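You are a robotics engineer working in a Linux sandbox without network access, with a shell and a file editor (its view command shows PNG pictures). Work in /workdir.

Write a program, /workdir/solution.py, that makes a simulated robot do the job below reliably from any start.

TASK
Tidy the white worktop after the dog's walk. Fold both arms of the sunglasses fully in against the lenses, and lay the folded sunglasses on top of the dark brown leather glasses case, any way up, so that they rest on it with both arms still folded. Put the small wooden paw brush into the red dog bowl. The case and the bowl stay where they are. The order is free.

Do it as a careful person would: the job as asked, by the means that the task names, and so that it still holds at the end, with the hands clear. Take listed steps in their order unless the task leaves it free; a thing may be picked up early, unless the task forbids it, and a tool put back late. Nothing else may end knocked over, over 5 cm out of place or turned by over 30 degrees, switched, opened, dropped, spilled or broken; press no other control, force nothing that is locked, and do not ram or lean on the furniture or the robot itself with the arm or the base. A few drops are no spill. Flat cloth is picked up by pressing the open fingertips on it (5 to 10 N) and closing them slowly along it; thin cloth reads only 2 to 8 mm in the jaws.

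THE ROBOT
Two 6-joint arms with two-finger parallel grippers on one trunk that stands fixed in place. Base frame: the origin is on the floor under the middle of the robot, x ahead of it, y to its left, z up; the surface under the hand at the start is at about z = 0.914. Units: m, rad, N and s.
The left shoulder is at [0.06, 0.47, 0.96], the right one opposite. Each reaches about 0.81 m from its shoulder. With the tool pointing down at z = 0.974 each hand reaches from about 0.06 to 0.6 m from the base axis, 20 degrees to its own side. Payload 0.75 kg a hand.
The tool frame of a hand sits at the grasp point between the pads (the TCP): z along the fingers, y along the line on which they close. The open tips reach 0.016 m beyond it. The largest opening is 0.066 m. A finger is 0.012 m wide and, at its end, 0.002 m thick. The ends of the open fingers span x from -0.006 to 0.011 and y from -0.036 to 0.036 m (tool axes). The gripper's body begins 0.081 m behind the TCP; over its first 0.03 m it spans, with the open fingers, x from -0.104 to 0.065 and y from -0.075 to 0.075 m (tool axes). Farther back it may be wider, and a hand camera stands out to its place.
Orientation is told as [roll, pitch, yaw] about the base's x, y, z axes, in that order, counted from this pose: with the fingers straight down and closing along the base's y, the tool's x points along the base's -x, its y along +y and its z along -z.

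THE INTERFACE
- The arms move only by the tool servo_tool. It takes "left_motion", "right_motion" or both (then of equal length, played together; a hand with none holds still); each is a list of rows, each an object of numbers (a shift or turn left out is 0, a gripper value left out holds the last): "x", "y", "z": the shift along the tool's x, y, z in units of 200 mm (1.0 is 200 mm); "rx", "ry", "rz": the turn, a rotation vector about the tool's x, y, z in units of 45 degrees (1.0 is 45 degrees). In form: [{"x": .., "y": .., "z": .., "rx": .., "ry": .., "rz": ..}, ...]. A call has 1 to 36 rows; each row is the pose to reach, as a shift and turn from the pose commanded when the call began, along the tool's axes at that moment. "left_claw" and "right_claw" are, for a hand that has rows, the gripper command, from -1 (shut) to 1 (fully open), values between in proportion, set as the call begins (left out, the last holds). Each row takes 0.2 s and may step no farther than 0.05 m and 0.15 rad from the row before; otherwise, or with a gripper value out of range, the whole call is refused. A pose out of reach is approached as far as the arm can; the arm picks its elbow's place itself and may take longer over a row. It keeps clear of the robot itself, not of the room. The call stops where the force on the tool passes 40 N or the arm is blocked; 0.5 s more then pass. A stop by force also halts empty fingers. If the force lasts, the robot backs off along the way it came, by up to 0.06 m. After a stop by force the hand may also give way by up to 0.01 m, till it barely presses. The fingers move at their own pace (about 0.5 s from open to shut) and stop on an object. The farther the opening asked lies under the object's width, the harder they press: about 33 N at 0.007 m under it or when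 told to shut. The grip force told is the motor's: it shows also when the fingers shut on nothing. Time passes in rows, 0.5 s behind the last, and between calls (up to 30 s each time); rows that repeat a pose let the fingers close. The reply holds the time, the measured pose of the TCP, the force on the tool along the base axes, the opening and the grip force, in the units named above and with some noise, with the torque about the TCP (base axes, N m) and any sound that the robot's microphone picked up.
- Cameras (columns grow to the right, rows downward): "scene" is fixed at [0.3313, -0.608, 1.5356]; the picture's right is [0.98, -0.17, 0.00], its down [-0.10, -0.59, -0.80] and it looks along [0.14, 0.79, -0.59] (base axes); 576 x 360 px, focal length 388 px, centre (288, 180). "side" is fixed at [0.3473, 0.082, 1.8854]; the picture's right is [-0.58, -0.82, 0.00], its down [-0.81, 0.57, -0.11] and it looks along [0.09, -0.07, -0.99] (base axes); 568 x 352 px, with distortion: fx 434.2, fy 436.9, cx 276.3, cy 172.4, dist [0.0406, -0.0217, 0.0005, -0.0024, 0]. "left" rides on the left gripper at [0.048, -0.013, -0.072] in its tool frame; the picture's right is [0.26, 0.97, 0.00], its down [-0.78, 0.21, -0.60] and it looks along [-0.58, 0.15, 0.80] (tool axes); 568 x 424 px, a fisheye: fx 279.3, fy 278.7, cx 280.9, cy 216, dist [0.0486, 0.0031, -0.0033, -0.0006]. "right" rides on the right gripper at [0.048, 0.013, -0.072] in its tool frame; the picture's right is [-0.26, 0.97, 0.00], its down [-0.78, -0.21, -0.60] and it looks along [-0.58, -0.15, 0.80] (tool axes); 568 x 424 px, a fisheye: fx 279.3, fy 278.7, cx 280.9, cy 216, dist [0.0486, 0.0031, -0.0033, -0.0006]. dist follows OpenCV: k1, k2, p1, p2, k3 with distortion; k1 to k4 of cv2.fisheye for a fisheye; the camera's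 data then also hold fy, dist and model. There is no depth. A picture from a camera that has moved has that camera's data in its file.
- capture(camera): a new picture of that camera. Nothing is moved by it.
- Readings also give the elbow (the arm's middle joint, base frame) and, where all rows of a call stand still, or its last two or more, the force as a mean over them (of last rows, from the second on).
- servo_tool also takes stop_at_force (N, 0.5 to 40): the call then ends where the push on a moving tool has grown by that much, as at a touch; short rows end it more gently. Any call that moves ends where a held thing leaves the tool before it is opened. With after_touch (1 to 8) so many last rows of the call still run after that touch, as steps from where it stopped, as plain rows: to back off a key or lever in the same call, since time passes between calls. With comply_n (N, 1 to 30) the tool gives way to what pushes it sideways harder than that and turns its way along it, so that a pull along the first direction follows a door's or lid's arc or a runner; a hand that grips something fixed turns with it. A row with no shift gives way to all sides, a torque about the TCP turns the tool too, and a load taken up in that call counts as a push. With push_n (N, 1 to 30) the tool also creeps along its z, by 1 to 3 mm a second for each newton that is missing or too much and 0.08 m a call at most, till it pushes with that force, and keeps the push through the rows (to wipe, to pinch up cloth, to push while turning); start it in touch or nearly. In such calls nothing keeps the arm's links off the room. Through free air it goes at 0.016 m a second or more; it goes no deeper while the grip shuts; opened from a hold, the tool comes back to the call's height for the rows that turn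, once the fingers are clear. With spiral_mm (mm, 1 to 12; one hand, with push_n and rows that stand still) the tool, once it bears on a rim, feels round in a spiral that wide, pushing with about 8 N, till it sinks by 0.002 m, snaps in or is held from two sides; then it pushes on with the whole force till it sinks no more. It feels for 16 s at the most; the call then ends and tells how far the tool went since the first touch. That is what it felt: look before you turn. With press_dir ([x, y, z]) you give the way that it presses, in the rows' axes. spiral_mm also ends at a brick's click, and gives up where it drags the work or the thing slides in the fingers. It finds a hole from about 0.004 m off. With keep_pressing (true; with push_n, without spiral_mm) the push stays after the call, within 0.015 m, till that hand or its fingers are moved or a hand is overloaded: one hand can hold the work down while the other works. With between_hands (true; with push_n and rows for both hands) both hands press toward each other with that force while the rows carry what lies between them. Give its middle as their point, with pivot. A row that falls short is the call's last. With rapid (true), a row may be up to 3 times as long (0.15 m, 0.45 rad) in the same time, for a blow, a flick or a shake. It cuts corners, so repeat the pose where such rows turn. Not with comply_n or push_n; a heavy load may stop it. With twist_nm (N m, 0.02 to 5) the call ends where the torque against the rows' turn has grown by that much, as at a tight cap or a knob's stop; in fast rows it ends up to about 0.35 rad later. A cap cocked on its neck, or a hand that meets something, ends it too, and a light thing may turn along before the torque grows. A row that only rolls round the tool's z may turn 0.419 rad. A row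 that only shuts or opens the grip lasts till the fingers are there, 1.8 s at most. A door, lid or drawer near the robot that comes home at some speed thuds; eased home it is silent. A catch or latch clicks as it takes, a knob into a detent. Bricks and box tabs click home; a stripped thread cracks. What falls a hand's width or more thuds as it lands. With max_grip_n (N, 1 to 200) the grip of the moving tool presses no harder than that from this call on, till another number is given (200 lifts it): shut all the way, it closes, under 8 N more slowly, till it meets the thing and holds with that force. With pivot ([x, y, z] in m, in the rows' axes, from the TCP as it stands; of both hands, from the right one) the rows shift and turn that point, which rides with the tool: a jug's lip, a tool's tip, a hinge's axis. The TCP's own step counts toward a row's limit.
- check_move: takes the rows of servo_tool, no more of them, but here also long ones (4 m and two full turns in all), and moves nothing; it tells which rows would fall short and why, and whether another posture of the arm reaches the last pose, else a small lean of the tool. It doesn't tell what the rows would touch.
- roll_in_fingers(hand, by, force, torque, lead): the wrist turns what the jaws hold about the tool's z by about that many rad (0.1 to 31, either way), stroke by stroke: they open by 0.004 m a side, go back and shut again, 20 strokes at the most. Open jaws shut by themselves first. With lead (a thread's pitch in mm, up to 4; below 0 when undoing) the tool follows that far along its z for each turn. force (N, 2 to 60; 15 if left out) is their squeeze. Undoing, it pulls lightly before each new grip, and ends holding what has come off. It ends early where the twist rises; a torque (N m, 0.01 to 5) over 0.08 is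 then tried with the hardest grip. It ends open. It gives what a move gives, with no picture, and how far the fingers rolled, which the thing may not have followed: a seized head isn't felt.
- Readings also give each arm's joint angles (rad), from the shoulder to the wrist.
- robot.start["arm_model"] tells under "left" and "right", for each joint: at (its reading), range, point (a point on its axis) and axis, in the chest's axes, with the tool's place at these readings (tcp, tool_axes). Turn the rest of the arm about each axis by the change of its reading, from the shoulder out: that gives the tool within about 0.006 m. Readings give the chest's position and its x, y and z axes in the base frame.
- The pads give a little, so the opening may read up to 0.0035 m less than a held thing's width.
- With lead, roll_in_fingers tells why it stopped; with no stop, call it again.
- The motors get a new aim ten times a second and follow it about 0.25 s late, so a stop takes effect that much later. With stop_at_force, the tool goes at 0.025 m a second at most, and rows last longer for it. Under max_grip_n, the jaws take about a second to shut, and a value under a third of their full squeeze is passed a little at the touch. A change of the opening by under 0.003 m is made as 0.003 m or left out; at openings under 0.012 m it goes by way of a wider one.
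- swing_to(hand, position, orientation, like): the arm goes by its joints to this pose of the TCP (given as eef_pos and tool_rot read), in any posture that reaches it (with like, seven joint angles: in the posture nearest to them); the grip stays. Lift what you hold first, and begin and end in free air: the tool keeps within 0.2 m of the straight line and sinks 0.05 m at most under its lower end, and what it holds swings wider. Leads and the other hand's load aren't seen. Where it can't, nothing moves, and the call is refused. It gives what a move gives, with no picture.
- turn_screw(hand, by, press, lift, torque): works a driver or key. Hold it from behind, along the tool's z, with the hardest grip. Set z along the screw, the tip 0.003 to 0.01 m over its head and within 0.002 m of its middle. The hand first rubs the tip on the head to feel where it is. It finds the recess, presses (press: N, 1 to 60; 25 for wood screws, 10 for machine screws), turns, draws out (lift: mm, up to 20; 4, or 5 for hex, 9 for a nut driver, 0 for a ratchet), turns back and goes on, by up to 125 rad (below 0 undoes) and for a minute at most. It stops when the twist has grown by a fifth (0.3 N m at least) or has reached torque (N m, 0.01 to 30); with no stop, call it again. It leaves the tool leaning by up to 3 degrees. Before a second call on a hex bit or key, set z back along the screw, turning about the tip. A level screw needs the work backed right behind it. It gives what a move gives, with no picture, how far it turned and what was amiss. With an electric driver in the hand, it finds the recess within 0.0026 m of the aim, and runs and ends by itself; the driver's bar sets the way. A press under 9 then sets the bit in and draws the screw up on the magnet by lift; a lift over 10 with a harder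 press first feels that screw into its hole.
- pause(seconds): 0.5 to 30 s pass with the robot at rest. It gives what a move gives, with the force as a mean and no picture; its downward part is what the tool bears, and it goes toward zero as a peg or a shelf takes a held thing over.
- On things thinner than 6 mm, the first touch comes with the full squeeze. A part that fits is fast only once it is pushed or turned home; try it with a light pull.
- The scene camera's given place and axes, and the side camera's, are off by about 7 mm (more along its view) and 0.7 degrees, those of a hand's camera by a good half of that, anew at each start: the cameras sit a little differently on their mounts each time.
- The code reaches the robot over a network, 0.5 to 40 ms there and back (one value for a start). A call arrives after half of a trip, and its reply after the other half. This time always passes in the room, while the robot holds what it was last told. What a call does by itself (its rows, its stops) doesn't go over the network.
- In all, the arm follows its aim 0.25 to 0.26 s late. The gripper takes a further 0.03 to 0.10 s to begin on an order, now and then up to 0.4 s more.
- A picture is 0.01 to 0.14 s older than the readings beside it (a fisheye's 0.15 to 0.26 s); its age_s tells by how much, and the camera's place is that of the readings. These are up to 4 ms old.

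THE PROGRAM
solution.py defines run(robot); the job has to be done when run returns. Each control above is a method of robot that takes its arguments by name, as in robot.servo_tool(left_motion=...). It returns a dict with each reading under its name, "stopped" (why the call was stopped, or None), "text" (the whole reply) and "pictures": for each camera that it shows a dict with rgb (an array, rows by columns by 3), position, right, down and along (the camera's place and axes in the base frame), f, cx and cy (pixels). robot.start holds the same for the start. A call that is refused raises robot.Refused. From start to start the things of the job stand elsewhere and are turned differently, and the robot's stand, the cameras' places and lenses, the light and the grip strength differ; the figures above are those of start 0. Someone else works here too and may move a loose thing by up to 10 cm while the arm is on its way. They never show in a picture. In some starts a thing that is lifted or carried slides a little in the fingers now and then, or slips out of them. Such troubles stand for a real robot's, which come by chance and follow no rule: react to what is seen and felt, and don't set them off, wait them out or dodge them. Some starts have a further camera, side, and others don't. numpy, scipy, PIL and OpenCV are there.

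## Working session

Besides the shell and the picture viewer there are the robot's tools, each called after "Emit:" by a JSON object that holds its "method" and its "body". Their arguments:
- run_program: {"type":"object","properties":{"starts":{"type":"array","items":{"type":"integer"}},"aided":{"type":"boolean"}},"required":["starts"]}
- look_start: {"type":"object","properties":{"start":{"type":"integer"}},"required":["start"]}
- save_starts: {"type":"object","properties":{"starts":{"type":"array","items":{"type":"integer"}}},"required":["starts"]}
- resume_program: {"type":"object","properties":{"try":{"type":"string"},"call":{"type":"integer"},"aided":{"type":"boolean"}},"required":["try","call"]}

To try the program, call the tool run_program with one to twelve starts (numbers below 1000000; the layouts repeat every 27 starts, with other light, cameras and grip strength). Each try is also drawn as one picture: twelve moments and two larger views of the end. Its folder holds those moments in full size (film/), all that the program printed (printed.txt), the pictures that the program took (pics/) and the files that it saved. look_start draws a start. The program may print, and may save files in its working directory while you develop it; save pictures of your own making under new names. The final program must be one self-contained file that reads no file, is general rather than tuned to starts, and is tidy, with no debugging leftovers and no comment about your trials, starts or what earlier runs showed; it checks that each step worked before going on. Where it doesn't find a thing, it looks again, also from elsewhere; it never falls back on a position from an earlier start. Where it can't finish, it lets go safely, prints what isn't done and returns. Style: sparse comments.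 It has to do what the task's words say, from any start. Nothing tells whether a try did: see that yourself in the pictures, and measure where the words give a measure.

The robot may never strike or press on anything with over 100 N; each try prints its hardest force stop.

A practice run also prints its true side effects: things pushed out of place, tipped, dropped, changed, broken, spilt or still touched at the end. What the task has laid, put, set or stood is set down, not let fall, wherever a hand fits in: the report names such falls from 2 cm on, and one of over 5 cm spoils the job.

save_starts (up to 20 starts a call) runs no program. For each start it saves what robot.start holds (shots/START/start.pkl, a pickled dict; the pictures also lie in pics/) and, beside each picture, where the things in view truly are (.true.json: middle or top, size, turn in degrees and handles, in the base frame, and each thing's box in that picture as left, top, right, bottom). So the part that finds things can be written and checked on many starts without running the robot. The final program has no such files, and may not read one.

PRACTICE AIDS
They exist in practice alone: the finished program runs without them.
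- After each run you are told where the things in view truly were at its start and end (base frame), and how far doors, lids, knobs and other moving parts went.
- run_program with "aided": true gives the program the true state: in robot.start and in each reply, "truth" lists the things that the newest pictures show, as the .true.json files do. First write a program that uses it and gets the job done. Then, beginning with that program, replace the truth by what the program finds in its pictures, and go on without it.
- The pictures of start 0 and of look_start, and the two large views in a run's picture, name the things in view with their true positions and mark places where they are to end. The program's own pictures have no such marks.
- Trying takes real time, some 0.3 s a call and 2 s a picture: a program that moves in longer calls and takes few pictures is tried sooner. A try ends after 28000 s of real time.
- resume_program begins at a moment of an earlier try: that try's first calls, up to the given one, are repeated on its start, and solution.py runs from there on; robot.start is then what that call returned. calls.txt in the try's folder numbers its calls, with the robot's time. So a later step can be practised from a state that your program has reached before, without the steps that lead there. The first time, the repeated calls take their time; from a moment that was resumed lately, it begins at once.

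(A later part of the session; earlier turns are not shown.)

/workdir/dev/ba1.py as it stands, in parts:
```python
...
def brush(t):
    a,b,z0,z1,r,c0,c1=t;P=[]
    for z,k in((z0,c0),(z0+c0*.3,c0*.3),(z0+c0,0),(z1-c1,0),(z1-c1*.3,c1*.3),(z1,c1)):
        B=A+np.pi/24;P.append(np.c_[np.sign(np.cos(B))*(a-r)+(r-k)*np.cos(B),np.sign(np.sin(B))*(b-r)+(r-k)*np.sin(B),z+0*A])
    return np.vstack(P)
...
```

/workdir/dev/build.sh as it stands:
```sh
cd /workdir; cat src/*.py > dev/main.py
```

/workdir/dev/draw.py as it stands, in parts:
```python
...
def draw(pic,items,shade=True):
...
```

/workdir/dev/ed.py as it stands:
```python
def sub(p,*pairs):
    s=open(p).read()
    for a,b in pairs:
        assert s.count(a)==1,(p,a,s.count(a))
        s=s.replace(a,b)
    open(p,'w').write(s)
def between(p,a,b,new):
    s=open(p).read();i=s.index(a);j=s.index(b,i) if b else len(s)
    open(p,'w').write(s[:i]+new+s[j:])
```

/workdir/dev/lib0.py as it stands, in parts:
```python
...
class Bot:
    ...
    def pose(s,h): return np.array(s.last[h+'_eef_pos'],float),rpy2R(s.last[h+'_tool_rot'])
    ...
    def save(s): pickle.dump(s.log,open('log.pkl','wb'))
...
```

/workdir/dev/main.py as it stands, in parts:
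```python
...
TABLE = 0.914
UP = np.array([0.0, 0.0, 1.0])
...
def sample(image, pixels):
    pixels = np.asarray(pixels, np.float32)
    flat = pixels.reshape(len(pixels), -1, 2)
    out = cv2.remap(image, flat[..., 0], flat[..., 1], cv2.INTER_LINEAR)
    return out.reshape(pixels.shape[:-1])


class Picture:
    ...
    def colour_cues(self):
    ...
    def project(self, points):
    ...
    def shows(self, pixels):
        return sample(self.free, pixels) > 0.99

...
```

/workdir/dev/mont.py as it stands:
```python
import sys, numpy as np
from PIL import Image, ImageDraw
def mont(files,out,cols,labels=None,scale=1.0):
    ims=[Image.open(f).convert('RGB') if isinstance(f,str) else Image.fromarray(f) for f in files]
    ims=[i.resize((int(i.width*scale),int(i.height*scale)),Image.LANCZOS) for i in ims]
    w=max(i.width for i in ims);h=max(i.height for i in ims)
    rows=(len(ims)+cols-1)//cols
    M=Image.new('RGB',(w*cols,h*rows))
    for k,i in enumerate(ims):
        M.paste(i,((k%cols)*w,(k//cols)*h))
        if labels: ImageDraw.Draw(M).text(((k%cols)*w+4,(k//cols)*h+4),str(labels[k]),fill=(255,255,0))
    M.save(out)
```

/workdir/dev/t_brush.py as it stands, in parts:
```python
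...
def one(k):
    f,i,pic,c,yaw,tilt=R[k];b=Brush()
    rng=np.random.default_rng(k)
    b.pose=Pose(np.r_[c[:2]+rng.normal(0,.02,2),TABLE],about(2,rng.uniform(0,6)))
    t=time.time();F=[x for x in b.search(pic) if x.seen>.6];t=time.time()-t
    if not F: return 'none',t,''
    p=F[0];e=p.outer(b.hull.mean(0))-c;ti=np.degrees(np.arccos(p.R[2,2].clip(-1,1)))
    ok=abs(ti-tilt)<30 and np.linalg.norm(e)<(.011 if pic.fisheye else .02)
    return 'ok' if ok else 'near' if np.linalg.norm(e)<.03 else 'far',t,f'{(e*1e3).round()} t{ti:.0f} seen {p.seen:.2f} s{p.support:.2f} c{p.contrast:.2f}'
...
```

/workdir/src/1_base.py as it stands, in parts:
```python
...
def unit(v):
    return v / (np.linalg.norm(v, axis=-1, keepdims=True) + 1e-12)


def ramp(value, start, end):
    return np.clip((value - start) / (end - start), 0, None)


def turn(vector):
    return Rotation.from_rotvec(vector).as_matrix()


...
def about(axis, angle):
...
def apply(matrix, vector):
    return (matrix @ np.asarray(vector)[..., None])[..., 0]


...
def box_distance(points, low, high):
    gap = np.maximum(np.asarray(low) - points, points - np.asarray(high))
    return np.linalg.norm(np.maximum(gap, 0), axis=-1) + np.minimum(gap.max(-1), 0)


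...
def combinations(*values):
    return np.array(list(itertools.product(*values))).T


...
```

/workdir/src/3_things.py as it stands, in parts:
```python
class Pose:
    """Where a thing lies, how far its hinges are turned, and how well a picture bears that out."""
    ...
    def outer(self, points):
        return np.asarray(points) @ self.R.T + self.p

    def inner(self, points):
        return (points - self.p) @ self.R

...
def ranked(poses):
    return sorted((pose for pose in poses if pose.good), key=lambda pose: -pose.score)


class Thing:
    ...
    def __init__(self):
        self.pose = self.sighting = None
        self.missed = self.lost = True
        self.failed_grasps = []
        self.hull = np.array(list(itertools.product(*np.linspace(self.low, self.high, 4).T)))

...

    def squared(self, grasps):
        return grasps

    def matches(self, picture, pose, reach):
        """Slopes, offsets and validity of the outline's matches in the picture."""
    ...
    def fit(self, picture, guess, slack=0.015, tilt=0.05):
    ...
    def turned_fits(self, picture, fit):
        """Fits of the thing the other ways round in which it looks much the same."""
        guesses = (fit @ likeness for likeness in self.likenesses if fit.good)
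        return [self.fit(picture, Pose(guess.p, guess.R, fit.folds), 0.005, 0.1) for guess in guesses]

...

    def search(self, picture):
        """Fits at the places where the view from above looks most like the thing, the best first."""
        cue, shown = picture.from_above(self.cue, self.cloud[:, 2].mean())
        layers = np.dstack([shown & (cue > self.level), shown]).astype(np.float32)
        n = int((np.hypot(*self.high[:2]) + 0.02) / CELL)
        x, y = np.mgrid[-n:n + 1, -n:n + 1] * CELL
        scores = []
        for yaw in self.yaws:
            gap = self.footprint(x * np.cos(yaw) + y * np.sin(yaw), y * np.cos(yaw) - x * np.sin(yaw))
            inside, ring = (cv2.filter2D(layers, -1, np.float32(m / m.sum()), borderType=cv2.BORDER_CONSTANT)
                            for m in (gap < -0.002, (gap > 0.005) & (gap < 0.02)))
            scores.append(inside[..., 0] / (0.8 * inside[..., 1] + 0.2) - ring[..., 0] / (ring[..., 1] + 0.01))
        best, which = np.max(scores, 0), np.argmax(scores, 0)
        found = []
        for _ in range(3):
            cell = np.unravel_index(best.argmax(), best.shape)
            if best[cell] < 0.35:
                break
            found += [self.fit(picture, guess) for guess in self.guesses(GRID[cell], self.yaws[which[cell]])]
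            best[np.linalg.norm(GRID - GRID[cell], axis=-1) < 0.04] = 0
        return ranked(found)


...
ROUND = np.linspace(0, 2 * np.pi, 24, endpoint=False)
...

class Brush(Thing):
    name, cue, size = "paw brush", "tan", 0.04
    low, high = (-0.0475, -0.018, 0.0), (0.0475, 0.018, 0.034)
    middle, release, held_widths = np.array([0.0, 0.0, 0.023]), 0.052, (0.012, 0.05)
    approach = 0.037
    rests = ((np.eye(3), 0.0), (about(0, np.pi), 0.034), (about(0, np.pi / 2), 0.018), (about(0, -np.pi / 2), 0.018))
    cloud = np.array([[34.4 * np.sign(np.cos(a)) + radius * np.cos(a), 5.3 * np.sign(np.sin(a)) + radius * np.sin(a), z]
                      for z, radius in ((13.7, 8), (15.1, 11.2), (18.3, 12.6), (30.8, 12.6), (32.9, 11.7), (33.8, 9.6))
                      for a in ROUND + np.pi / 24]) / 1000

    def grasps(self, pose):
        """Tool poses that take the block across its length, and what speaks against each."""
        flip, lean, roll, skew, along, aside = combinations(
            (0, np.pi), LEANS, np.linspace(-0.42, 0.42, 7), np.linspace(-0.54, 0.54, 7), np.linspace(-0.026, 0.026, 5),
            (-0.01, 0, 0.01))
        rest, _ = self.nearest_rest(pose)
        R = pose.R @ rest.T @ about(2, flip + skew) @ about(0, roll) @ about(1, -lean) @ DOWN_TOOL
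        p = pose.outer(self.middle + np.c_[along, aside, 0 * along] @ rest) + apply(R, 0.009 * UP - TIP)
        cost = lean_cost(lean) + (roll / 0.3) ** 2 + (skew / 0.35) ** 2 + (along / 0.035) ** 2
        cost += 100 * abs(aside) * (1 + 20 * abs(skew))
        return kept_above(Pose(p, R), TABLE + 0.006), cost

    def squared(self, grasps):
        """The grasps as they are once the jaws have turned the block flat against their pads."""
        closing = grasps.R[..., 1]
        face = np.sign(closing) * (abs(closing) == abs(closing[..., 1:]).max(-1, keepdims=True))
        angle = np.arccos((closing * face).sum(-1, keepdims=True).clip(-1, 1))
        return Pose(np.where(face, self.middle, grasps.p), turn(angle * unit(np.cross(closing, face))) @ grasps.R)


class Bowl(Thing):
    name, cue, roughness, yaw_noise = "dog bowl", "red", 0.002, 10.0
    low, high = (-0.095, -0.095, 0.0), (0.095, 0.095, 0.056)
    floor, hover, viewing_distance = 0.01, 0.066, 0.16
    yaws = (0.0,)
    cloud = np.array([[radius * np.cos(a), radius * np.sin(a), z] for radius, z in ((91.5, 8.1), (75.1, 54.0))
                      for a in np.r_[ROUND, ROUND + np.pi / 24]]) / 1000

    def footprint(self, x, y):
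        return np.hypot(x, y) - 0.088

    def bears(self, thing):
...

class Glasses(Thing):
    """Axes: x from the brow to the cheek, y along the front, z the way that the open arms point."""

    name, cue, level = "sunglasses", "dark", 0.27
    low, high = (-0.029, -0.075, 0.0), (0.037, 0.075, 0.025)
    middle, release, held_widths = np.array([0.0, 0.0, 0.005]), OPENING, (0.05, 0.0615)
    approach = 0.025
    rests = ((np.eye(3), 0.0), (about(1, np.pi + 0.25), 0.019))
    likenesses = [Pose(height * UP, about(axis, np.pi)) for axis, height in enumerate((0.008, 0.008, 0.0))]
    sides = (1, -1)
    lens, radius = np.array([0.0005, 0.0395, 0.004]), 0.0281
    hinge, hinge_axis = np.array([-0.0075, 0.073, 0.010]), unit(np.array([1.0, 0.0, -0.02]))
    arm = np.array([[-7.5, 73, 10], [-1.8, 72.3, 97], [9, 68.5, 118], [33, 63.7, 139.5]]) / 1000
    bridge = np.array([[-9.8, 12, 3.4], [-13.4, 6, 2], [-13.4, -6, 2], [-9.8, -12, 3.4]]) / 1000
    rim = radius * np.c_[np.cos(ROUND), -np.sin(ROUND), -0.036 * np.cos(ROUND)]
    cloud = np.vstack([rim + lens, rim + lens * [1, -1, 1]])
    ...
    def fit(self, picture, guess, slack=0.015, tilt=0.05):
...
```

```bash
cd /workdir && python3 dev/t_brush.py && cat > /tmp/e2.py <<'EOF'
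import sys;sys.path.insert(0,'dev')
from ed import *
P='src/3_things.py'
sub(P,
("""        self.failed_grasps = []
""",""),
("""    def squared(self, grasps):
        return grasps

""",""),
("class Brush(Thing):",'''class Load(Thing):
    """A thing that is carried, and that may lie any way up if it has slipped."""

    tumble = None

    def __init__(self):
        super().__init__()
        self.failed_grasps = []

    def squared(self, grasps):
        return grasps

    def search(self, picture):
        found = super().search(picture)
        if not found and picture.fisheye and self.pose is not None and np.linalg.norm(self.pose.p - picture.p) < 0.35:
            found = ranked(self.fit(picture, guess, 0.005, 0.3) for guess in self.tumbled_guesses(self.rating(picture)))
        return ranked(found + self.turned_fits(picture, found[0])) if found and picture.fisheye else found

    def tumbled_guesses(self, rate, n=30000):
        """Breeds poses near the last known one that are rated well."""
        rng, family = np.random.default_rng(0), np.arange(n)
        yaw, pitch, roll = rng.normal(0, self.tumble, (n, 3)).T
        p = np.c_[rng.normal(self.pose.p[:2], 0.025, (n, 2)), TABLE + rng.uniform(0, 0.055, n)]
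        R = about(2, self.pose.yaw + yaw) @ about(0, pitch) @ about(1, roll + np.pi * (family % 3 == 0))
        for blur, kept in zip(np.geomspace(0.007, 0.0015, 9), (600, 400, 300, 200, 120, 70, 40, 15, 4)):
            order = np.argsort(-rate(p, R, blur))
            best = order[np.sort(np.unique(family[order], return_index=True)[1])[:kept]]
            poses, family = Pose(p[best], R[best], self.pose.folds), best.repeat(9000 // kept)
            steps = rng.normal(0, blur * np.array([1, 1, 1, 35, 35, 25]), (len(family), 6)) * rng.random((len(family), 1))
            p, R = p[family] + steps[:, :3], turn(steps[:, 3:]) @ R[family]
        return poses


class Brush(Load):'''),
("class Glasses(Thing):","class Glasses(Load):"),
("    approach = 0.025\n","    approach, tumble = 0.025, (0.7, 0.25, 0.6)\n"),
("    approach = 0.037\n","    approach, tumble = 0.037, (2.0, 2.0, 1.0)\n"),
("""                      for a in ROUND + np.pi / 24]) / 1000

    def grasps""",'''                      for a in ROUND + np.pi / 24]) / 1000
    likenesses = [Pose(0.0237 * (UP - R[:, 2]), R) for R in about(0, np.array([-0.5, 0.5, 1]) * np.pi)]
    core = combinations(np.linspace(-0.042, 0.042, 7), (-0.013, 0, 0.013), (0.017, 0.031)).T
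    bristles = (-0.038, -0.014, 0.0), (0.038, 0.014, 0.012)

    def behind_bristles(self, points, eye):
        rays = points + unit(eye - points) * np.linspace(0, 0.045, 10)[:, None, None]
        return box_distance(rays, *self.bristles).min(0) < 0

    def outline(self, eye):
        points, ways = super().outline(eye)
        clear = ~self.behind_bristles(points, eye)
        return points[clear], ways[clear]

    def matches(self, picture, pose, reach):
        matches, pixels = super().matches(picture, pose, reach), picture.project(pose.outer(self.core))
        wooden = sample(picture.cues["tan"], pixels) > self.level
        amiss = picture.shows(pixels) & (wooden == self.behind_bristles(self.core, pose.inner(picture.p)))
        pose.contrast -= 0.5 * amiss.mean()
        return matches

    def rating(self, picture):
        """Rates poses by how much wood they cover without reaching beyond it."""
        wood = np.float32(np.where(picture.free, picture.cues["tan"] > self.level, 0.75))

        def rate(p, R, blur):
            eye = apply(R.swapaxes(1, 2), picture.p - p) - self.middle
            area = abs(eye) @ [1, 2.6, 4.7] / np.linalg.norm(eye, axis=1) ** 3
            pixels = picture.project(p[:, None] + self.core @ R.swapaxes(1, 2))
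            return area * (sample(cv2.GaussianBlur(wood, (0, 0), 3 + 1000 * blur), pixels).mean(1) - 0.75)
        return rate

    def grasps'''))
s=open(P).read()
i=s.rindex("    def search(self, picture):")
s=s[:i]+'''    def rating(self, picture):
        """Rates poses by how well the frame covers golden lines."""
        gold = cv2.morphologyEx(cv2.blur(picture.cues["tan"], (3, 3)), cv2.MORPH_TOPHAT, np.ones((11, 11)))
        gold = (gold > 0.07) & (gold > 0.6 * cv2.dilate(gold, np.ones((7, 7)))) & (picture.free > 0)
        gaps = cv2.distanceTransform(np.uint8(~gold), cv2.DIST_L2, 3)
        gaps *= np.linalg.norm(self.pose.p - picture.p) / picture.focal[0]
        wire = np.vstack([self.front[0], *(arm[0, ::2] for arm in map(self.arm_wire, self.sides, self.pose.folds))])

        def rate(p, R, blur):
            cover = np.float32(np.where(picture.free, 1 / (1 + (2 * gaps / blur) ** 2), 0.4))
            edgewise = ramp(abs((unit(picture.p - p) * R[..., 2]).sum(1)), 0.7, 0)
            return sample(cover, picture.project(p[:, None] + wire @ R.swapaxes(1, 2))).mean(1) - 0.6 * edgewise ** 2
        return rate
'''
open(P,'w').write(s)
EOF
python3 /tmp/e2.py && sh dev/build.sh && python3 dev/t_brush.py odd t0 t180 side
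```

```text
(False, 'odd') {'far': 8, 'none': 9}
(False, 'side') {'ok': 4, 'near': 1}
(False, 't0') {'ok': 2, 'near': 1}
(False, 't180') {'near': 3, 'none': 2}
(True, 'odd') {'none': 25}
(True, 'side') {'none': 23, 'ok': 29, 'near': 58, 'far': 4}
(True, 't0') {'ok': 49, 'none': 11, 'near': 10, 'far': 2}
(True, 't180') {'near': 36, 'ok': 10, 'none': 42}
time 0.1947445449133412 0.2171621322631836
020_start25 8 [0.464 0.115 0.931] 0 near [ 7.  4. 10.] t179 seen 0.67 s1.00 c0.90
020_start3 28 [0.525 0.123 0.931] 0 near [11.  8.  9.] t179 seen 0.65 s0.95 c0.95
020_start47 8 [0.503 0.019 0.931] 0 near [ 0. -3. 13.] t179 seen 0.68 s1.00 c0.90
020_start49 20 [ 0.501 -0.071  0.931] 0 near [ 7.  5. 12.] t178 seen 0.66 s1.00 c0.95
020_start49 28 [ 0.501 -0.071  0.931] 0 near [24. -1. -7.] t90 seen 0.60 s1.00 c1.00
020_start49 82 [ 0.488 -0.041  0.931] 77 near [17. -2. -3.] t100 seen 1.00 s1.00 c1.00
020_start49 86 [ 0.488 -0.041  0.931] 77 near [12.  1.  2.] t103 seen 1.00 s1.00 c1.00
020_start8 20 [ 0.495 -0.099  0.931] 0 far [ 11. -24.  24.] t168 seen 1.00 s0.81 c0.98
023_start28 8 [ 0.517 -0.032  0.931] 0 far [35.  5. -2.] t90 seen 0.60 s1.00 c1.00
023_start33 49 [0.505 0.137 0.932] 90 far [ 374. -689.   11.] t179 seen 0.66 s0.96 c0.90
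023_start33 51 [0.505 0.137 0.932] 90 near [ 9. 17. -1.] t90 seen 1.00 s1.00 c0.88
023_start33 53 [0.505 0.137 0.932] 90 near [ 8. 18.  1.] t95 seen 1.00 s0.98 c1.00
023_start33 99 [0.527 0.181 0.931] 77 near [ 5. 23. -1.] t90 seen 0.81 s0.88 c0.70
023_start33 105 [0.527 0.181 0.931] 77 none 
023_start33 108 [0.527 0.181 0.931] 77 none 
023_start33 135 [0.527 0.181 0.931] 77 far [10. 30. -2.] t90 seen 1.00 s0.79 c0.90
023_start33 181 [0.527 0.181 0.931] 77 near [12.  7. -4.] t88 seen 0.81 s0.92 c0.94
023_start33 190 [0.527 0.181 0.931] 77 none 
023_start33 222 [0.527 0.181 0.931] 77 near [-2.  9.  8.] t87 seen 0.81 s1.00 c1.00
023_start33 226 [0.527 0.181 0.931] 77 near [ 3. 16.  5.] t92 seen 1.00 s0.84 c0.95
023_start33 228 [0.527 0.181 0.931] 77 near [ 5. 18.  2.] t104 seen 1.00 s1.00 c1.00
023_start34 65 [0.595 0.141 0.931] 180 far [ 16.  -6. -75.] t135 seen 1.00 s0.74 c0.71
023_start34 83 [0.595 0.141 0.931] 180 near [-5.  3. 10.] t179 seen 1.00 s0.97 c0.82
023_start34 91 [0.595 0.141 0.931] 180 none 
023_start34 102 [0.613 0.144 0.932] 90 near [-17.  -3.  12.] t2 seen 0.69 s1.00 c1.00
023_start38 56 [0.527 0.244 0.931] 180 none 
023_start38 58 [0.527 0.244 0.931] 180 none 
023_start38 63 [0.527 0.244 0.931] 180 far [ -0.  22. -28.] t106 seen 1.00 s0.67 c0.70
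023_start38 73 [0.538 0.289 0.931] 77 near [ 1.  5. 14.] t85 seen 1.00 s0.94 c0.98
023_start41 49 [0.573 0.103 0.931] 77 near [-7. -2. -6.] t2 seen 0.90 s1.00 c1.00
023_start41 70 [0.573 0.103 0.931] 77 near [-16.  -1.   5.] t102 seen 0.94 s0.97 c0.92
023_start41 120 [0.687 0.11  0.936] 7 far [ 187. -684.   10.] t176 seen 1.00 s0.68 c0.68
023_start41 144 [0.687 0.11  0.936] 7 far [ 184. -677.   12.] t179 seen 1.00 s0.77 c0.73
023_start41 216 [0.687 0.11  0.936] 7 far [95. -6. -2.] t179 seen 1.00 s0.81 c0.83
023_start44 8 [ 0.559 -0.079  0.931] 0 near [ 9. -7. -7.] t1 seen 0.81 s1.00 c1.00
023_start44 84 [0.532 0.037 0.931] 77 near [ 3. 19.  1.] t102 seen 1.00 s0.98 c1.00
023_start44 86 [0.532 0.037 0.931] 77 near [ 4. 20.  2.] t102 seen 1.00 s1.00 c1.00
023_start53 20 [ 0.503 -0.067  0.931] 0 near [ 2.  4. 15.] t178 seen 1.00 s0.84 c0.86
023_start53 53 [ 0.501 -0.058  0.932] 90 near [ 9. -8. -1.] t91 seen 0.88 s1.00 c0.87
023_start53 59 [ 0.501 -0.058  0.932] 90 near [11. -7. -2.] t93 seen 0.81 s1.00 c1.00
023_start53 65 [ 0.501 -0.058  0.932] 90 near [12. -8. -1.] t97 seen 0.85 s0.76 c1.00
023_start53 97 [ 0.391 -0.017  0.931] 77 near [12.  0.  2.] t99 seen 1.00 s1.00 c1.00
023_start53 105 [ 0.391 -0.017  0.931] 77 near [12.  1.  2.] t100 seen 1.00 s1.00 c0.98
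024_start33 56 [0.412 0.101 0.931] 180 none 
024_start33 60 [0.412 0.101 0.931] 180 none 
024_start33 69 [0.412 0.101 0.931] 180 near [ -9.  -2. -26.] t122 seen 1.00 s0.71 c0.77
024_start33 71 [0.412 0.101 0.931] 180 near [ -8.  -1. -28.] t123 seen 1.00 s0.77 c0.86
024_start33 75 [0.412 0.101 0.931] 180 near [ -6.  -2. -28.] t124 seen 1.00 s0.71 c0.80
024_start33 87 [0.412 0.101 0.931] 180 none 
024_start33 90 [0.412 0.101 0.931] 180 none 
024_start33 99 [0.412 0.101 0.931] 180 none 
024_start33 101 [0.412 0.101 0.931] 180 none 
024_start33 118 [0.473 0.179 0.931] 180 none 
024_start33 120 [0.473 0.179 0.931] 180 none 
024_start33 126 [0.473 0.179 0.931] 180 none 
024_start33 128 [0.473 0.179 0.931] 180 far [ 12.  -4. -38.] t112 seen 1.00 s0.67 c0.88
024_start33 134 [0.473 0.179 0.931] 180 none 
024_start33 136 [0.473 0.179 0.931] 180 far [ 15.   7. -47.] t123 seen 1.00 s0.71 c0.82
024_start33 142 [0.473 0.179 0.931] 180 none 
024_start33 153 [0.473 0.179 0.931] 180 none 
024_start33 164 [0.473 0.179 0.931] 180 none 
024_start33 179 [0.454 0.179 0.931] 180 none 
024_start33 183 [0.454 0.179 0.931] 180 far [ 28.  -3. -78.] t136 seen 1.00 s0.77 c0.70
024_start33 185 [0.454 0.179 0.931] 180 far [ -7.  21. -28.] t106 seen 1.00 s0.71 c0.57
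024_start33 187 [0.454 0.179 0.931] 180 none 
024_start33 191 [0.454 0.179 0.931] 180 far [  7. -84.  71.] t169 seen 0.69 s0.82 c1.00
024_start33 203 [0.472 0.156 0.931] 180 none 
024_start33 205 [0.472 0.156 0.931] 180 none 
024_start33 207 [0.472 0.156 0.931] 180 none 
024_start33 209 [0.472 0.156 0.931] 180 none 
024_start33 211 [0.472 0.156 0.931] 180 none 
024_start33 215 [0.472 0.156 0.931] 180 none 
024_start36 16 [0.514 0.162 0.931] 0 near [-4. -0. 15.] t179 seen 0.78 s1.00 c1.00
024_start36 24 [0.514 0.162 0.931] 0 near [ 0.  4. 12.] t180 seen 0.90 s1.00 c1.00
024_start36 66 [0.504 0.223 0.932] 90 none 
024_start36 94 [0.47  0.251 0.959] 71 none 
024_start36 105 [0.47  0.251 0.959] 71 far [-21. -27. -14.] t77 seen 1.00 s0.69 c0.81
024_start36 109 [0.47  0.251 0.959] 71 far [  2.  26. -28.] t90 seen 1.00 s0.66 c0.70
024_start36 116 [0.47  0.251 0.959] 71 none 
024_start36 120 [0.47  0.251 0.959] 71 far [-18. -57. -28.] t100 seen 0.84 s0.74 c0.79
024_start36 124 [0.47  0.251 0.959] 71 far [  1.  26. -27.] t90 seen 1.00 s0.66 c0.69
024_start36 135 [0.47  0.251 0.959] 71 far [-24. -68. -35.] t99 seen 0.81 s0.72 c0.88
024_start36 139 [0.47  0.251 0.959] 71 far [  1.  26. -26.] t91 seen 1.00 s0.69 c0.69
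024_start36 150 [0.47  0.251 0.959] 71 none 
024_start36 154 [0.47  0.251 0.959] 71 far [  1.  26. -27.] t90 seen 1.00 s0.69 c0.72
024_start36 165 [0.47  0.251 0.959] 71 far [-14. -44. -18.] t100 seen 0.82 s0.71 c0.87
024_start36 169 [0.47  0.251 0.959] 71 far [  1.  25. -26.] t90 seen 1.00 s0.66 c0.67
024_start36 176 [0.47  0.251 0.959] 71 none 
024_start36 180 [0.47  0.251 0.959] 71 none 
024_start36 184 [0.47  0.251 0.959] 71 far [  1.  25. -27.] t90 seen 1.00 s0.66 c0.70
024_start36 191 [0.47  0.251 0.959] 71 none 
024_start36 195 [0.47  0.251 0.959] 71 none 
024_start36 206 [0.47  0.251 0.959] 71 none 
024_start41 28 [0.581 0.012 0.931] 0 far [ -6. -41.   9.] t17 seen 0.96 s0.85 c1.00
024_start41 94 [0.622 0.193 0.932] 90 near [-10.   7.   1.] t89 seen 1.00 s1.00 c1.00
024_start41 96 [0.622 0.193 0.932] 90 near [-11.   7.   0.] t89 seen 1.00 s1.00 c1.00
024_start41 106 [0.622 0.193 0.932] 90 near [-10.   7.   0.] t90 seen 0.79 s1.00 c1.00
024_start41 113 [0.622 0.193 0.932] 90 near [-11.   7.  -0.] t90 seen 0.83 s1.00 c1.00
024_start41 123 [0.625 0.28  0.931] 180 none 
024_start41 135 [0.625 0.28  0.931] 180 none 
024_start41 143 [0.625 0.28  0.931] 180 none 
024_start41 166 [0.625 0.28  0.931] 180 near [-1. -3. 11.] t179 seen 1.00 s1.00 c0.90
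024_start41 175 [0.625 0.28  0.931] 180 near [-1. -3. 11.] t178 seen 1.00 s1.00 c0.90
024_start42 8 [0.52  0.146 0.931] 0 far [-12.  23. -24.] t5 seen 0.88 s1.00 c1.00
024_start42 79 [0.558 0.235 0.931] 180 none 
024_start42 83 [0.558 0.235 0.931] 180 none 
024_start42 85 [0.558 0.235 0.931] 180 far [ -9.   5. -33.] t110 seen 1.00 s0.73 c0.70
024_start42 87 [0.558 0.235 0.931] 180 far [-11.   1. -33.] t105 seen 1.00 s0.75 c0.65
024_start42 91 [0.558 0.235 0.931] 180 far [-11.   0. -33.] t106 seen 1.00 s0.71 c0.74
024_start42 93 [0.558 0.235 0.931] 180 near [  5.   5. -14.] t2 seen 1.00 s1.00 c0.81
024_start42 95 [0.558 0.235 0.931] 180 near [  6.   5. -15.] t2 seen 1.00 s1.00 c0.74
024_start42 125 [0.51  0.297 0.931] 180 near [ 9. 12.  1.] t179 seen 0.70 s0.89 c0.72
024_start51 120 [0.423 0.167 0.932] 90 near [-8.  5. -4.] t5 seen 1.00 s1.00 c1.00
024_start51 124 [0.423 0.167 0.932] 90 near [-10.  11.   0.] t91 seen 1.00 s1.00 c1.00
024_start51 126 [0.423 0.167 0.932] 90 near [-10.  11.   1.] t91 seen 1.00 s1.00 c1.00
024_start51 129 [0.423 0.167 0.932] 90 near [-10.  11.   1.] t92 seen 1.00 s1.00 c1.00
024_start51 141 [0.411 0.192 0.932] 90 near [-4.  2. -2.] t1 seen 1.00 s1.00 c1.00
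024_start51 145 [0.411 0.192 0.932] 90 near [-9. 10.  1.] t91 seen 1.00 s1.00 c1.00
024_start51 147 [0.411 0.192 0.932] 90 near [-8.  9.  0.] t90 seen 1.00 s1.00 c1.00
024_start51 152 [0.411 0.192 0.932] 90 near [-8. 10.  2.] t94 seen 1.00 s0.98 c1.00
(False, 'odd') {'far': 8, 'none': 9}
(False, 'side') {'ok': 5}
(False, 't0') {'ok': 3}
(False, 't180') {'ok': 2, 'none': 2, 'near': 1}
(True, 'odd') {'ok': 7, 'none': 8, 'far': 10}
(True, 'side') {'ok': 76, 'near': 32, 'far': 2, 'none': 4}
(True, 't0') {'ok': 56, 'near': 9, 'far': 7}
(True, 't180') {'ok': 40, 'far': 10, 'near': 9, 'none': 29}
time 0.2884520853906417 0.6594011783599854
```

```bash
cd /workdir && ls -la /tmp/brush.pkl && cat dev/draw.py && cat > dev/v_brush.py <<'EOF'
import sys,time;sys.path.insert(0,'dev')
from t_flat import *
from draw import draw
R=pickle.load(open('/tmp/brush.pkl','rb'))
want=[(a.split(':')[0],int(n)) for a in sys.argv[1:] for n in a.split(':')[1].split(',')]
I=[];N=[]
for k,(f,i,pic,c,yaw,tilt) in enumerate(R):
    if (f,i) not in want: continue
    b=Brush();rng=np.random.default_rng(k)
    b.pose=Pose(np.r_[c[:2]+rng.normal(0,.02,2),TABLE],about(2,rng.uniform(0,6)))
    F=[x for x in b.search(pic) if x.seen>.6]
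    T=[]
    for s in(1,-1):
        Rt=about(2,np.radians(yaw))@about(0,s*np.radians(tilt));T.append(b.fit(pic,Pose(c-Rt@b.hull.mean(0),Rt)))
    t=max(T,key=lambda x:x.score)
    I.append(draw(pic,[(b,t,(0,255,0))]+[(b,x,(255,0,255)) for x in F[:1]],False));N.append(f'{f} {i} t{tilt} seen {t.seen:.2f} s{t.support:.2f} c{t.contrast:.2f}')
mont(I,'dev/a.png',4,N,.75)
EOF
python3 dev/v_brush.py 020_start8:20 023_start28:8 023_start53:20 024_start36:16,24 024_start41:28,123,166 024_start42:8,85 024_start33:56,69,99,120,128,203
```

```text
-rw-r--r-- 1 agent agent 859499666 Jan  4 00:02 /tmp/brush.pkl
import numpy as np, cv2
def draw(pic,items,shade=True):
    im=pic.rgb.copy()
    if shade: im[pic.free<.5]=(im[pic.free<.5]*0.7+[0,0,50]).astype(np.uint8)
    for t,pose,col in items:
        if pose is None: continue
        P=[t.outline(pose.inner(pic.p))[0]]
        if len(pose.folds): P+=[t.arm_wire(s,f)[0] for s,f in zip(t.sides,pose.folds)]
        for p in pic.project(pose.outer(np.vstack(P))): cv2.circle(im,(int(round(p[0])),int(round(p[1]))),1,col,-1)
    return im
```

View /workdir/dev/a.png

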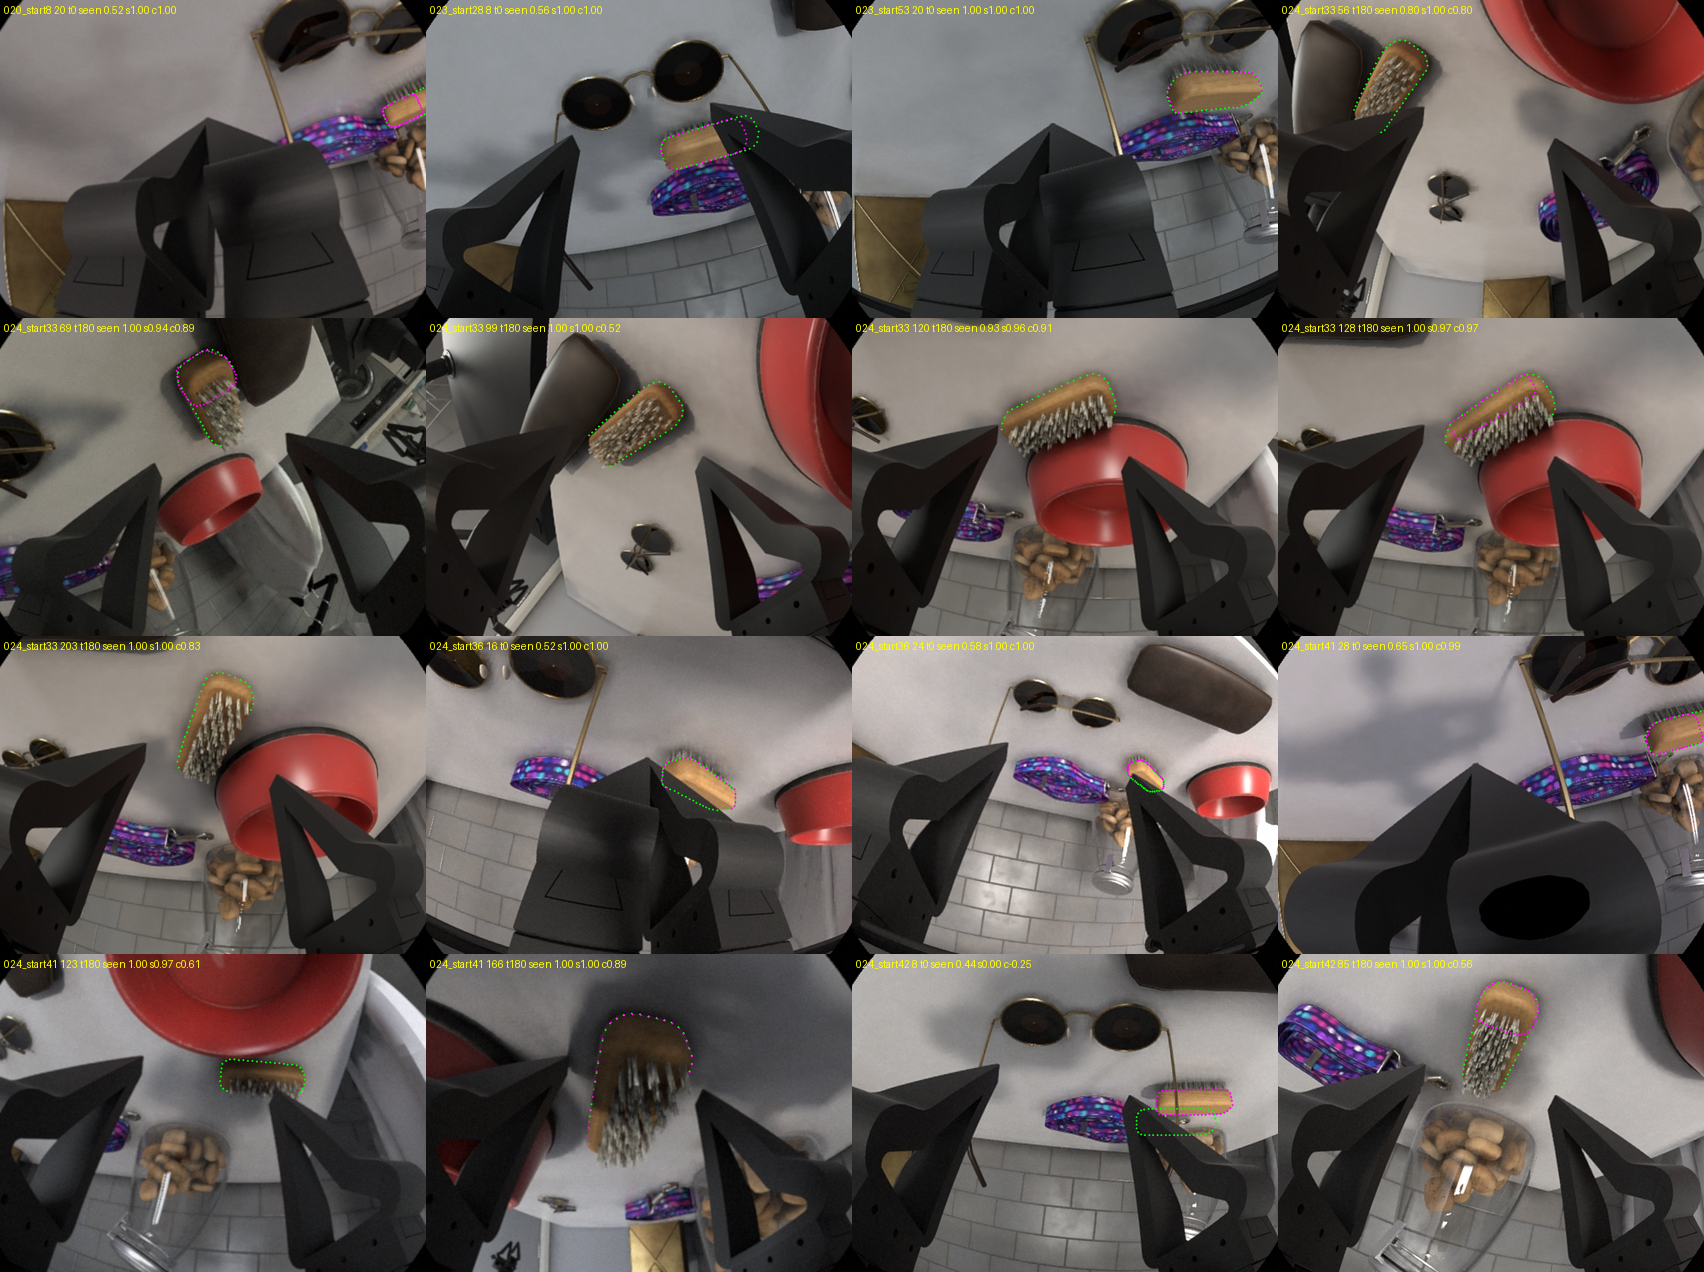

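```bash
cd /workdir && cat > /tmp/e3.py <<'EOF'
import sys;sys.path.insert(0,'dev')
from ed import *
P='src/3_things.py'
sub(P,
("if best[cell] < 0.35:","if best[cell] < 0.2:"),
("for likeness in self.likenesses if fit.good)","for likeness in self.likenesses if fit.good and fit.seen > 0.6)"),
("""        wooden = sample(picture.cues["tan"], pixels) > self.level
        amiss = picture.shows(pixels) & (wooden == self.behind_bristles(self.core, pose.inner(picture.p)))
        pose.contrast -= 0.5 * amiss.mean()
""","""        shown, wooden = picture.shows(pixels), sample(picture.cues["tan"], pixels) > self.level
        veiled = self.behind_bristles(self.core, pose.inner(picture.p))
        pose.seen = min(pose.seen, shown.mean() + 0.05)
        pose.contrast += 0.5 * np.mean(shown * np.where(wooden == veiled, -1, veiled))
"""),
("    tumble = None\n","    tumble = least_support = None\n"),
("""            found = ranked(self.fit(picture, guess, 0.005, 0.3) for guess in self.tumbled_guesses(self.rating(picture)))
""","""            fits = (self.fit(picture, guess, 0.005, 0.3) for guess in self.tumbled_guesses(self.rating(picture)))
            found = ranked(fit for fit in fits if fit.support > self.least_support)
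"""),
("approach, tumble = 0.025, (0.7, 0.25, 0.6)","approach, tumble, least_support = 0.025, (0.7, 0.25, 0.6), 0.65"),
("approach, tumble = 0.037, (2.0, 2.0, 1.0)","approach, tumble, least_support = 0.037, (2.0, 2.0, 1.0), 0.88"))
EOF
python3 /tmp/e3.py && sh dev/build.sh && sed -i 's/(.011 if pic.fisheye else .02)/.02/' dev/t_brush.py && python3 dev/t_brush.py odd t0 t180 side
```

```text
020_start25 8 [0.464 0.115 0.931] 0 near [ 21.  14. -11.] t90 seen 0.63 s0.89 c0.88
020_start3 28 [0.525 0.123 0.931] 0 none 
020_start47 8 [0.503 0.019 0.931] 0 near [ 15.   5. -11.] t90 seen 0.63 s0.89 c0.88
020_start49 20 [ 0.501 -0.071  0.931] 0 none 
020_start49 28 [ 0.501 -0.071  0.931] 0 near [24. -1. -7.] t90 seen 0.60 s1.00 c1.00
020_start8 20 [ 0.495 -0.099  0.931] 0 far [ 11. -24.  24.] t168 seen 1.00 s0.81 c0.98
023_start28 8 [ 0.517 -0.032  0.931] 0 far [35.  5. -2.] t90 seen 0.60 s1.00 c1.00
023_start33 49 [0.505 0.137 0.932] 90 far [ 374. -689.   11.] t179 seen 0.66 s0.96 c0.90
023_start33 99 [0.527 0.181 0.931] 77 near [ 5. 23. -1.] t90 seen 0.81 s0.88 c0.94
023_start33 135 [0.527 0.181 0.931] 77 far [10. 30. -2.] t90 seen 1.00 s0.79 c1.18
023_start33 190 [0.527 0.181 0.931] 77 none 
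023_start34 65 [0.595 0.141 0.931] 180 none 
023_start34 91 [0.595 0.141 0.931] 180 none 
023_start34 102 [0.613 0.144 0.932] 90 near [-17.  -3.  12.] t2 seen 0.69 s1.00 c1.00
023_start38 56 [0.527 0.244 0.931] 180 none 
023_start38 58 [0.527 0.244 0.931] 180 none 
023_start38 63 [0.527 0.244 0.931] 180 none 
023_start41 49 [0.573 0.103 0.931] 77 near [-7. -2. -6.] t2 seen 0.90 s1.00 c1.00
023_start41 120 [0.687 0.11  0.936] 7 far [ 187. -684.   10.] t176 seen 1.00 s0.68 c0.68
023_start41 144 [0.687 0.11  0.936] 7 far [ 184. -677.   12.] t179 seen 1.00 s0.77 c0.73
023_start41 216 [0.687 0.11  0.936] 7 far [95. -6. -2.] t179 seen 1.00 s0.81 c0.83
023_start44 86 [0.532 0.037 0.931] 77 near [ 4. 20.  2.] t102 seen 1.00 s1.00 c1.00
023_start53 20 [ 0.503 -0.067  0.931] 0 near [ 2.  4. 15.] t178 seen 1.00 s0.84 c0.86
024_start33 56 [0.412 0.101 0.931] 180 none 
024_start33 60 [0.412 0.101 0.931] 180 none 
024_start33 69 [0.412 0.101 0.931] 180 none 
024_start33 71 [0.412 0.101 0.931] 180 none 
024_start33 75 [0.412 0.101 0.931] 180 none 
024_start33 87 [0.412 0.101 0.931] 180 none 
024_start33 118 [0.473 0.179 0.931] 180 none 
024_start33 120 [0.473 0.179 0.931] 180 none 
024_start33 126 [0.473 0.179 0.931] 180 none 
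024_start33 128 [0.473 0.179 0.931] 180 none 
024_start33 134 [0.473 0.179 0.931] 180 none 
024_start33 136 [0.473 0.179 0.931] 180 none 
024_start33 142 [0.473 0.179 0.931] 180 none 
024_start33 153 [0.473 0.179 0.931] 180 none 
024_start33 164 [0.473 0.179 0.931] 180 none 
024_start33 179 [0.454 0.179 0.931] 180 none 
024_start33 183 [0.454 0.179 0.931] 180 none 
024_start33 185 [0.454 0.179 0.931] 180 none 
024_start33 187 [0.454 0.179 0.931] 180 none 
024_start33 191 [0.454 0.179 0.931] 180 none 
024_start33 203 [0.472 0.156 0.931] 180 none 
024_start33 205 [0.472 0.156 0.931] 180 none 
024_start33 207 [0.472 0.156 0.931] 180 none 
024_start33 209 [0.472 0.156 0.931] 180 none 
024_start33 211 [0.472 0.156 0.931] 180 none 
024_start33 215 [0.472 0.156 0.931] 180 none 
024_start36 16 [0.514 0.162 0.931] 0 near [8. 9. 9.] t179 seen 0.65 s0.76 c1.00
024_start36 24 [0.514 0.162 0.931] 0 none 
024_start36 66 [0.504 0.223 0.932] 90 none 
024_start36 86 [0.47  0.251 0.959] 71 none 
024_start36 94 [0.47  0.251 0.959] 71 none 
024_start36 105 [0.47  0.251 0.959] 71 none 
024_start36 109 [0.47  0.251 0.959] 71 far [  2.  26. -28.] t90 seen 1.00 s0.66 c0.70
024_start36 116 [0.47  0.251 0.959] 71 none 
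024_start36 120 [0.47  0.251 0.959] 71 none 
024_start36 124 [0.47  0.251 0.959] 71 far [  1.  26. -27.] t90 seen 1.00 s0.66 c0.69
024_start36 131 [0.47  0.251 0.959] 71 none 
024_start36 135 [0.47  0.251 0.959] 71 none 
024_start36 139 [0.47  0.251 0.959] 71 far [  1.  26. -26.] t91 seen 1.00 s0.69 c0.69
024_start36 146 [0.47  0.251 0.959] 71 none 
024_start36 150 [0.47  0.251 0.959] 71 none 
024_start36 154 [0.47  0.251 0.959] 71 far [  1.  26. -27.] t90 seen 1.00 s0.69 c0.72
024_start36 161 [0.47  0.251 0.959] 71 none 
024_start36 165 [0.47  0.251 0.959] 71 none 
024_start36 169 [0.47  0.251 0.959] 71 far [  1.  25. -26.] t90 seen 1.00 s0.66 c0.67
024_start36 176 [0.47  0.251 0.959] 71 none 
024_start36 180 [0.47  0.251 0.959] 71 none 
024_start36 184 [0.47  0.251 0.959] 71 far [  1.  25. -27.] t90 seen 1.00 s0.66 c0.70
024_start36 191 [0.47  0.251 0.959] 71 none 
024_start36 195 [0.47  0.251 0.959] 71 none 
024_start36 206 [0.47  0.251 0.959] 71 none 
024_start41 28 [0.581 0.012 0.931] 0 far [30. 16. -9.] t12 seen 0.73 s1.00 c0.96
024_start41 123 [0.625 0.28  0.931] 180 none 
024_start41 135 [0.625 0.28  0.931] 180 none 
024_start41 143 [0.625 0.28  0.931] 180 none 
024_start42 8 [0.52  0.146 0.931] 0 far [-12.  23. -24.] t5 seen 0.88 s1.00 c1.00
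024_start42 79 [0.558 0.235 0.931] 180 none 
024_start42 83 [0.558 0.235 0.931] 180 none 
024_start42 85 [0.558 0.235 0.931] 180 none 
024_start42 87 [0.558 0.235 0.931] 180 none 
024_start42 91 [0.558 0.235 0.931] 180 none 
024_start42 93 [0.558 0.235 0.931] 180 near [  5.   5. -14.] t2 seen 1.00 s1.00 c0.81
024_start42 95 [0.558 0.235 0.931] 180 near [  6.   5. -15.] t2 seen 1.00 s1.00 c0.74
024_start51 120 [0.423 0.167 0.932] 90 near [-8.  5. -4.] t5 seen 1.00 s1.00 c1.00
024_start51 141 [0.411 0.192 0.932] 90 near [-4.  2. -2.] t1 seen 1.00 s1.00 c1.00
(False, 'odd') {'far': 8, 'none': 9}
(False, 'side') {'ok': 5}
(False, 't0') {'ok': 3}
(False, 't180') {'ok': 2, 'far': 1, 'near': 1, 'none': 1}
(True, 'odd') {'none': 16, 'ok': 3, 'far': 6}
(True, 'side') {'ok': 104, 'far': 2, 'near': 6, 'none': 2}
(True, 't0') {'ok': 57, 'near': 5, 'none': 3, 'far': 7}
(True, 't180') {'ok': 47, 'none': 39, 'near': 2}
time 0.27961884008714855 0.6282577514648438
```

```bash
cd /workdir && cat > /tmp/t2.py <<'EOF'
import sys,time;sys.path.insert(0,'dev')
from t_flat import *
R=pickle.load(open('/tmp/brush.pkl','rb'))
want=[(a.split(':')[0],int(n)) for a in '024_start33:56,69,120,203 024_start41:123 024_start42:85 023_start38:56 023_start34:65'.split() for n in a.split(':')[1].split(',')]
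I=[]
for f,i,pic,c,yaw,tilt in R:
    if (f,i) not in want: continue
    C=pic.colour_cues();light=C['light']
    g=cv2.medianBlur(np.uint8(np.clip(255*cv2.morphologyEx(light,cv2.MORPH_GRADIENT,np.ones((5,5)))/(light+.1),0,255)),21)/255
    I.append(np.uint8(np.dstack([(C['tan']>.3)*255,(g>.3)*200,(g>.2)*150])//2+pic.rgb//2))
mont(I,'dev/b.png',4,list(range(8)),.6)
EOF
python3 /tmp/t2.py; python3 dev/v_brush.py 024_start36:86,90,101,105,109,116,120,131; python3 - <<'EOF'
from PIL import Image
a,b=Image.open('/workdir/dev/a.png'),Image.open('/workdir/dev/b.png');a=a.resize((b.width,a.height*b.width//a.width))
c=Image.new('RGB',(b.width,a.height+b.height));c.paste(b,(0,0));c.paste(a,(0,b.height));c.save('/workdir/dev/a.png')
EOF
```

```text
(no output)
```

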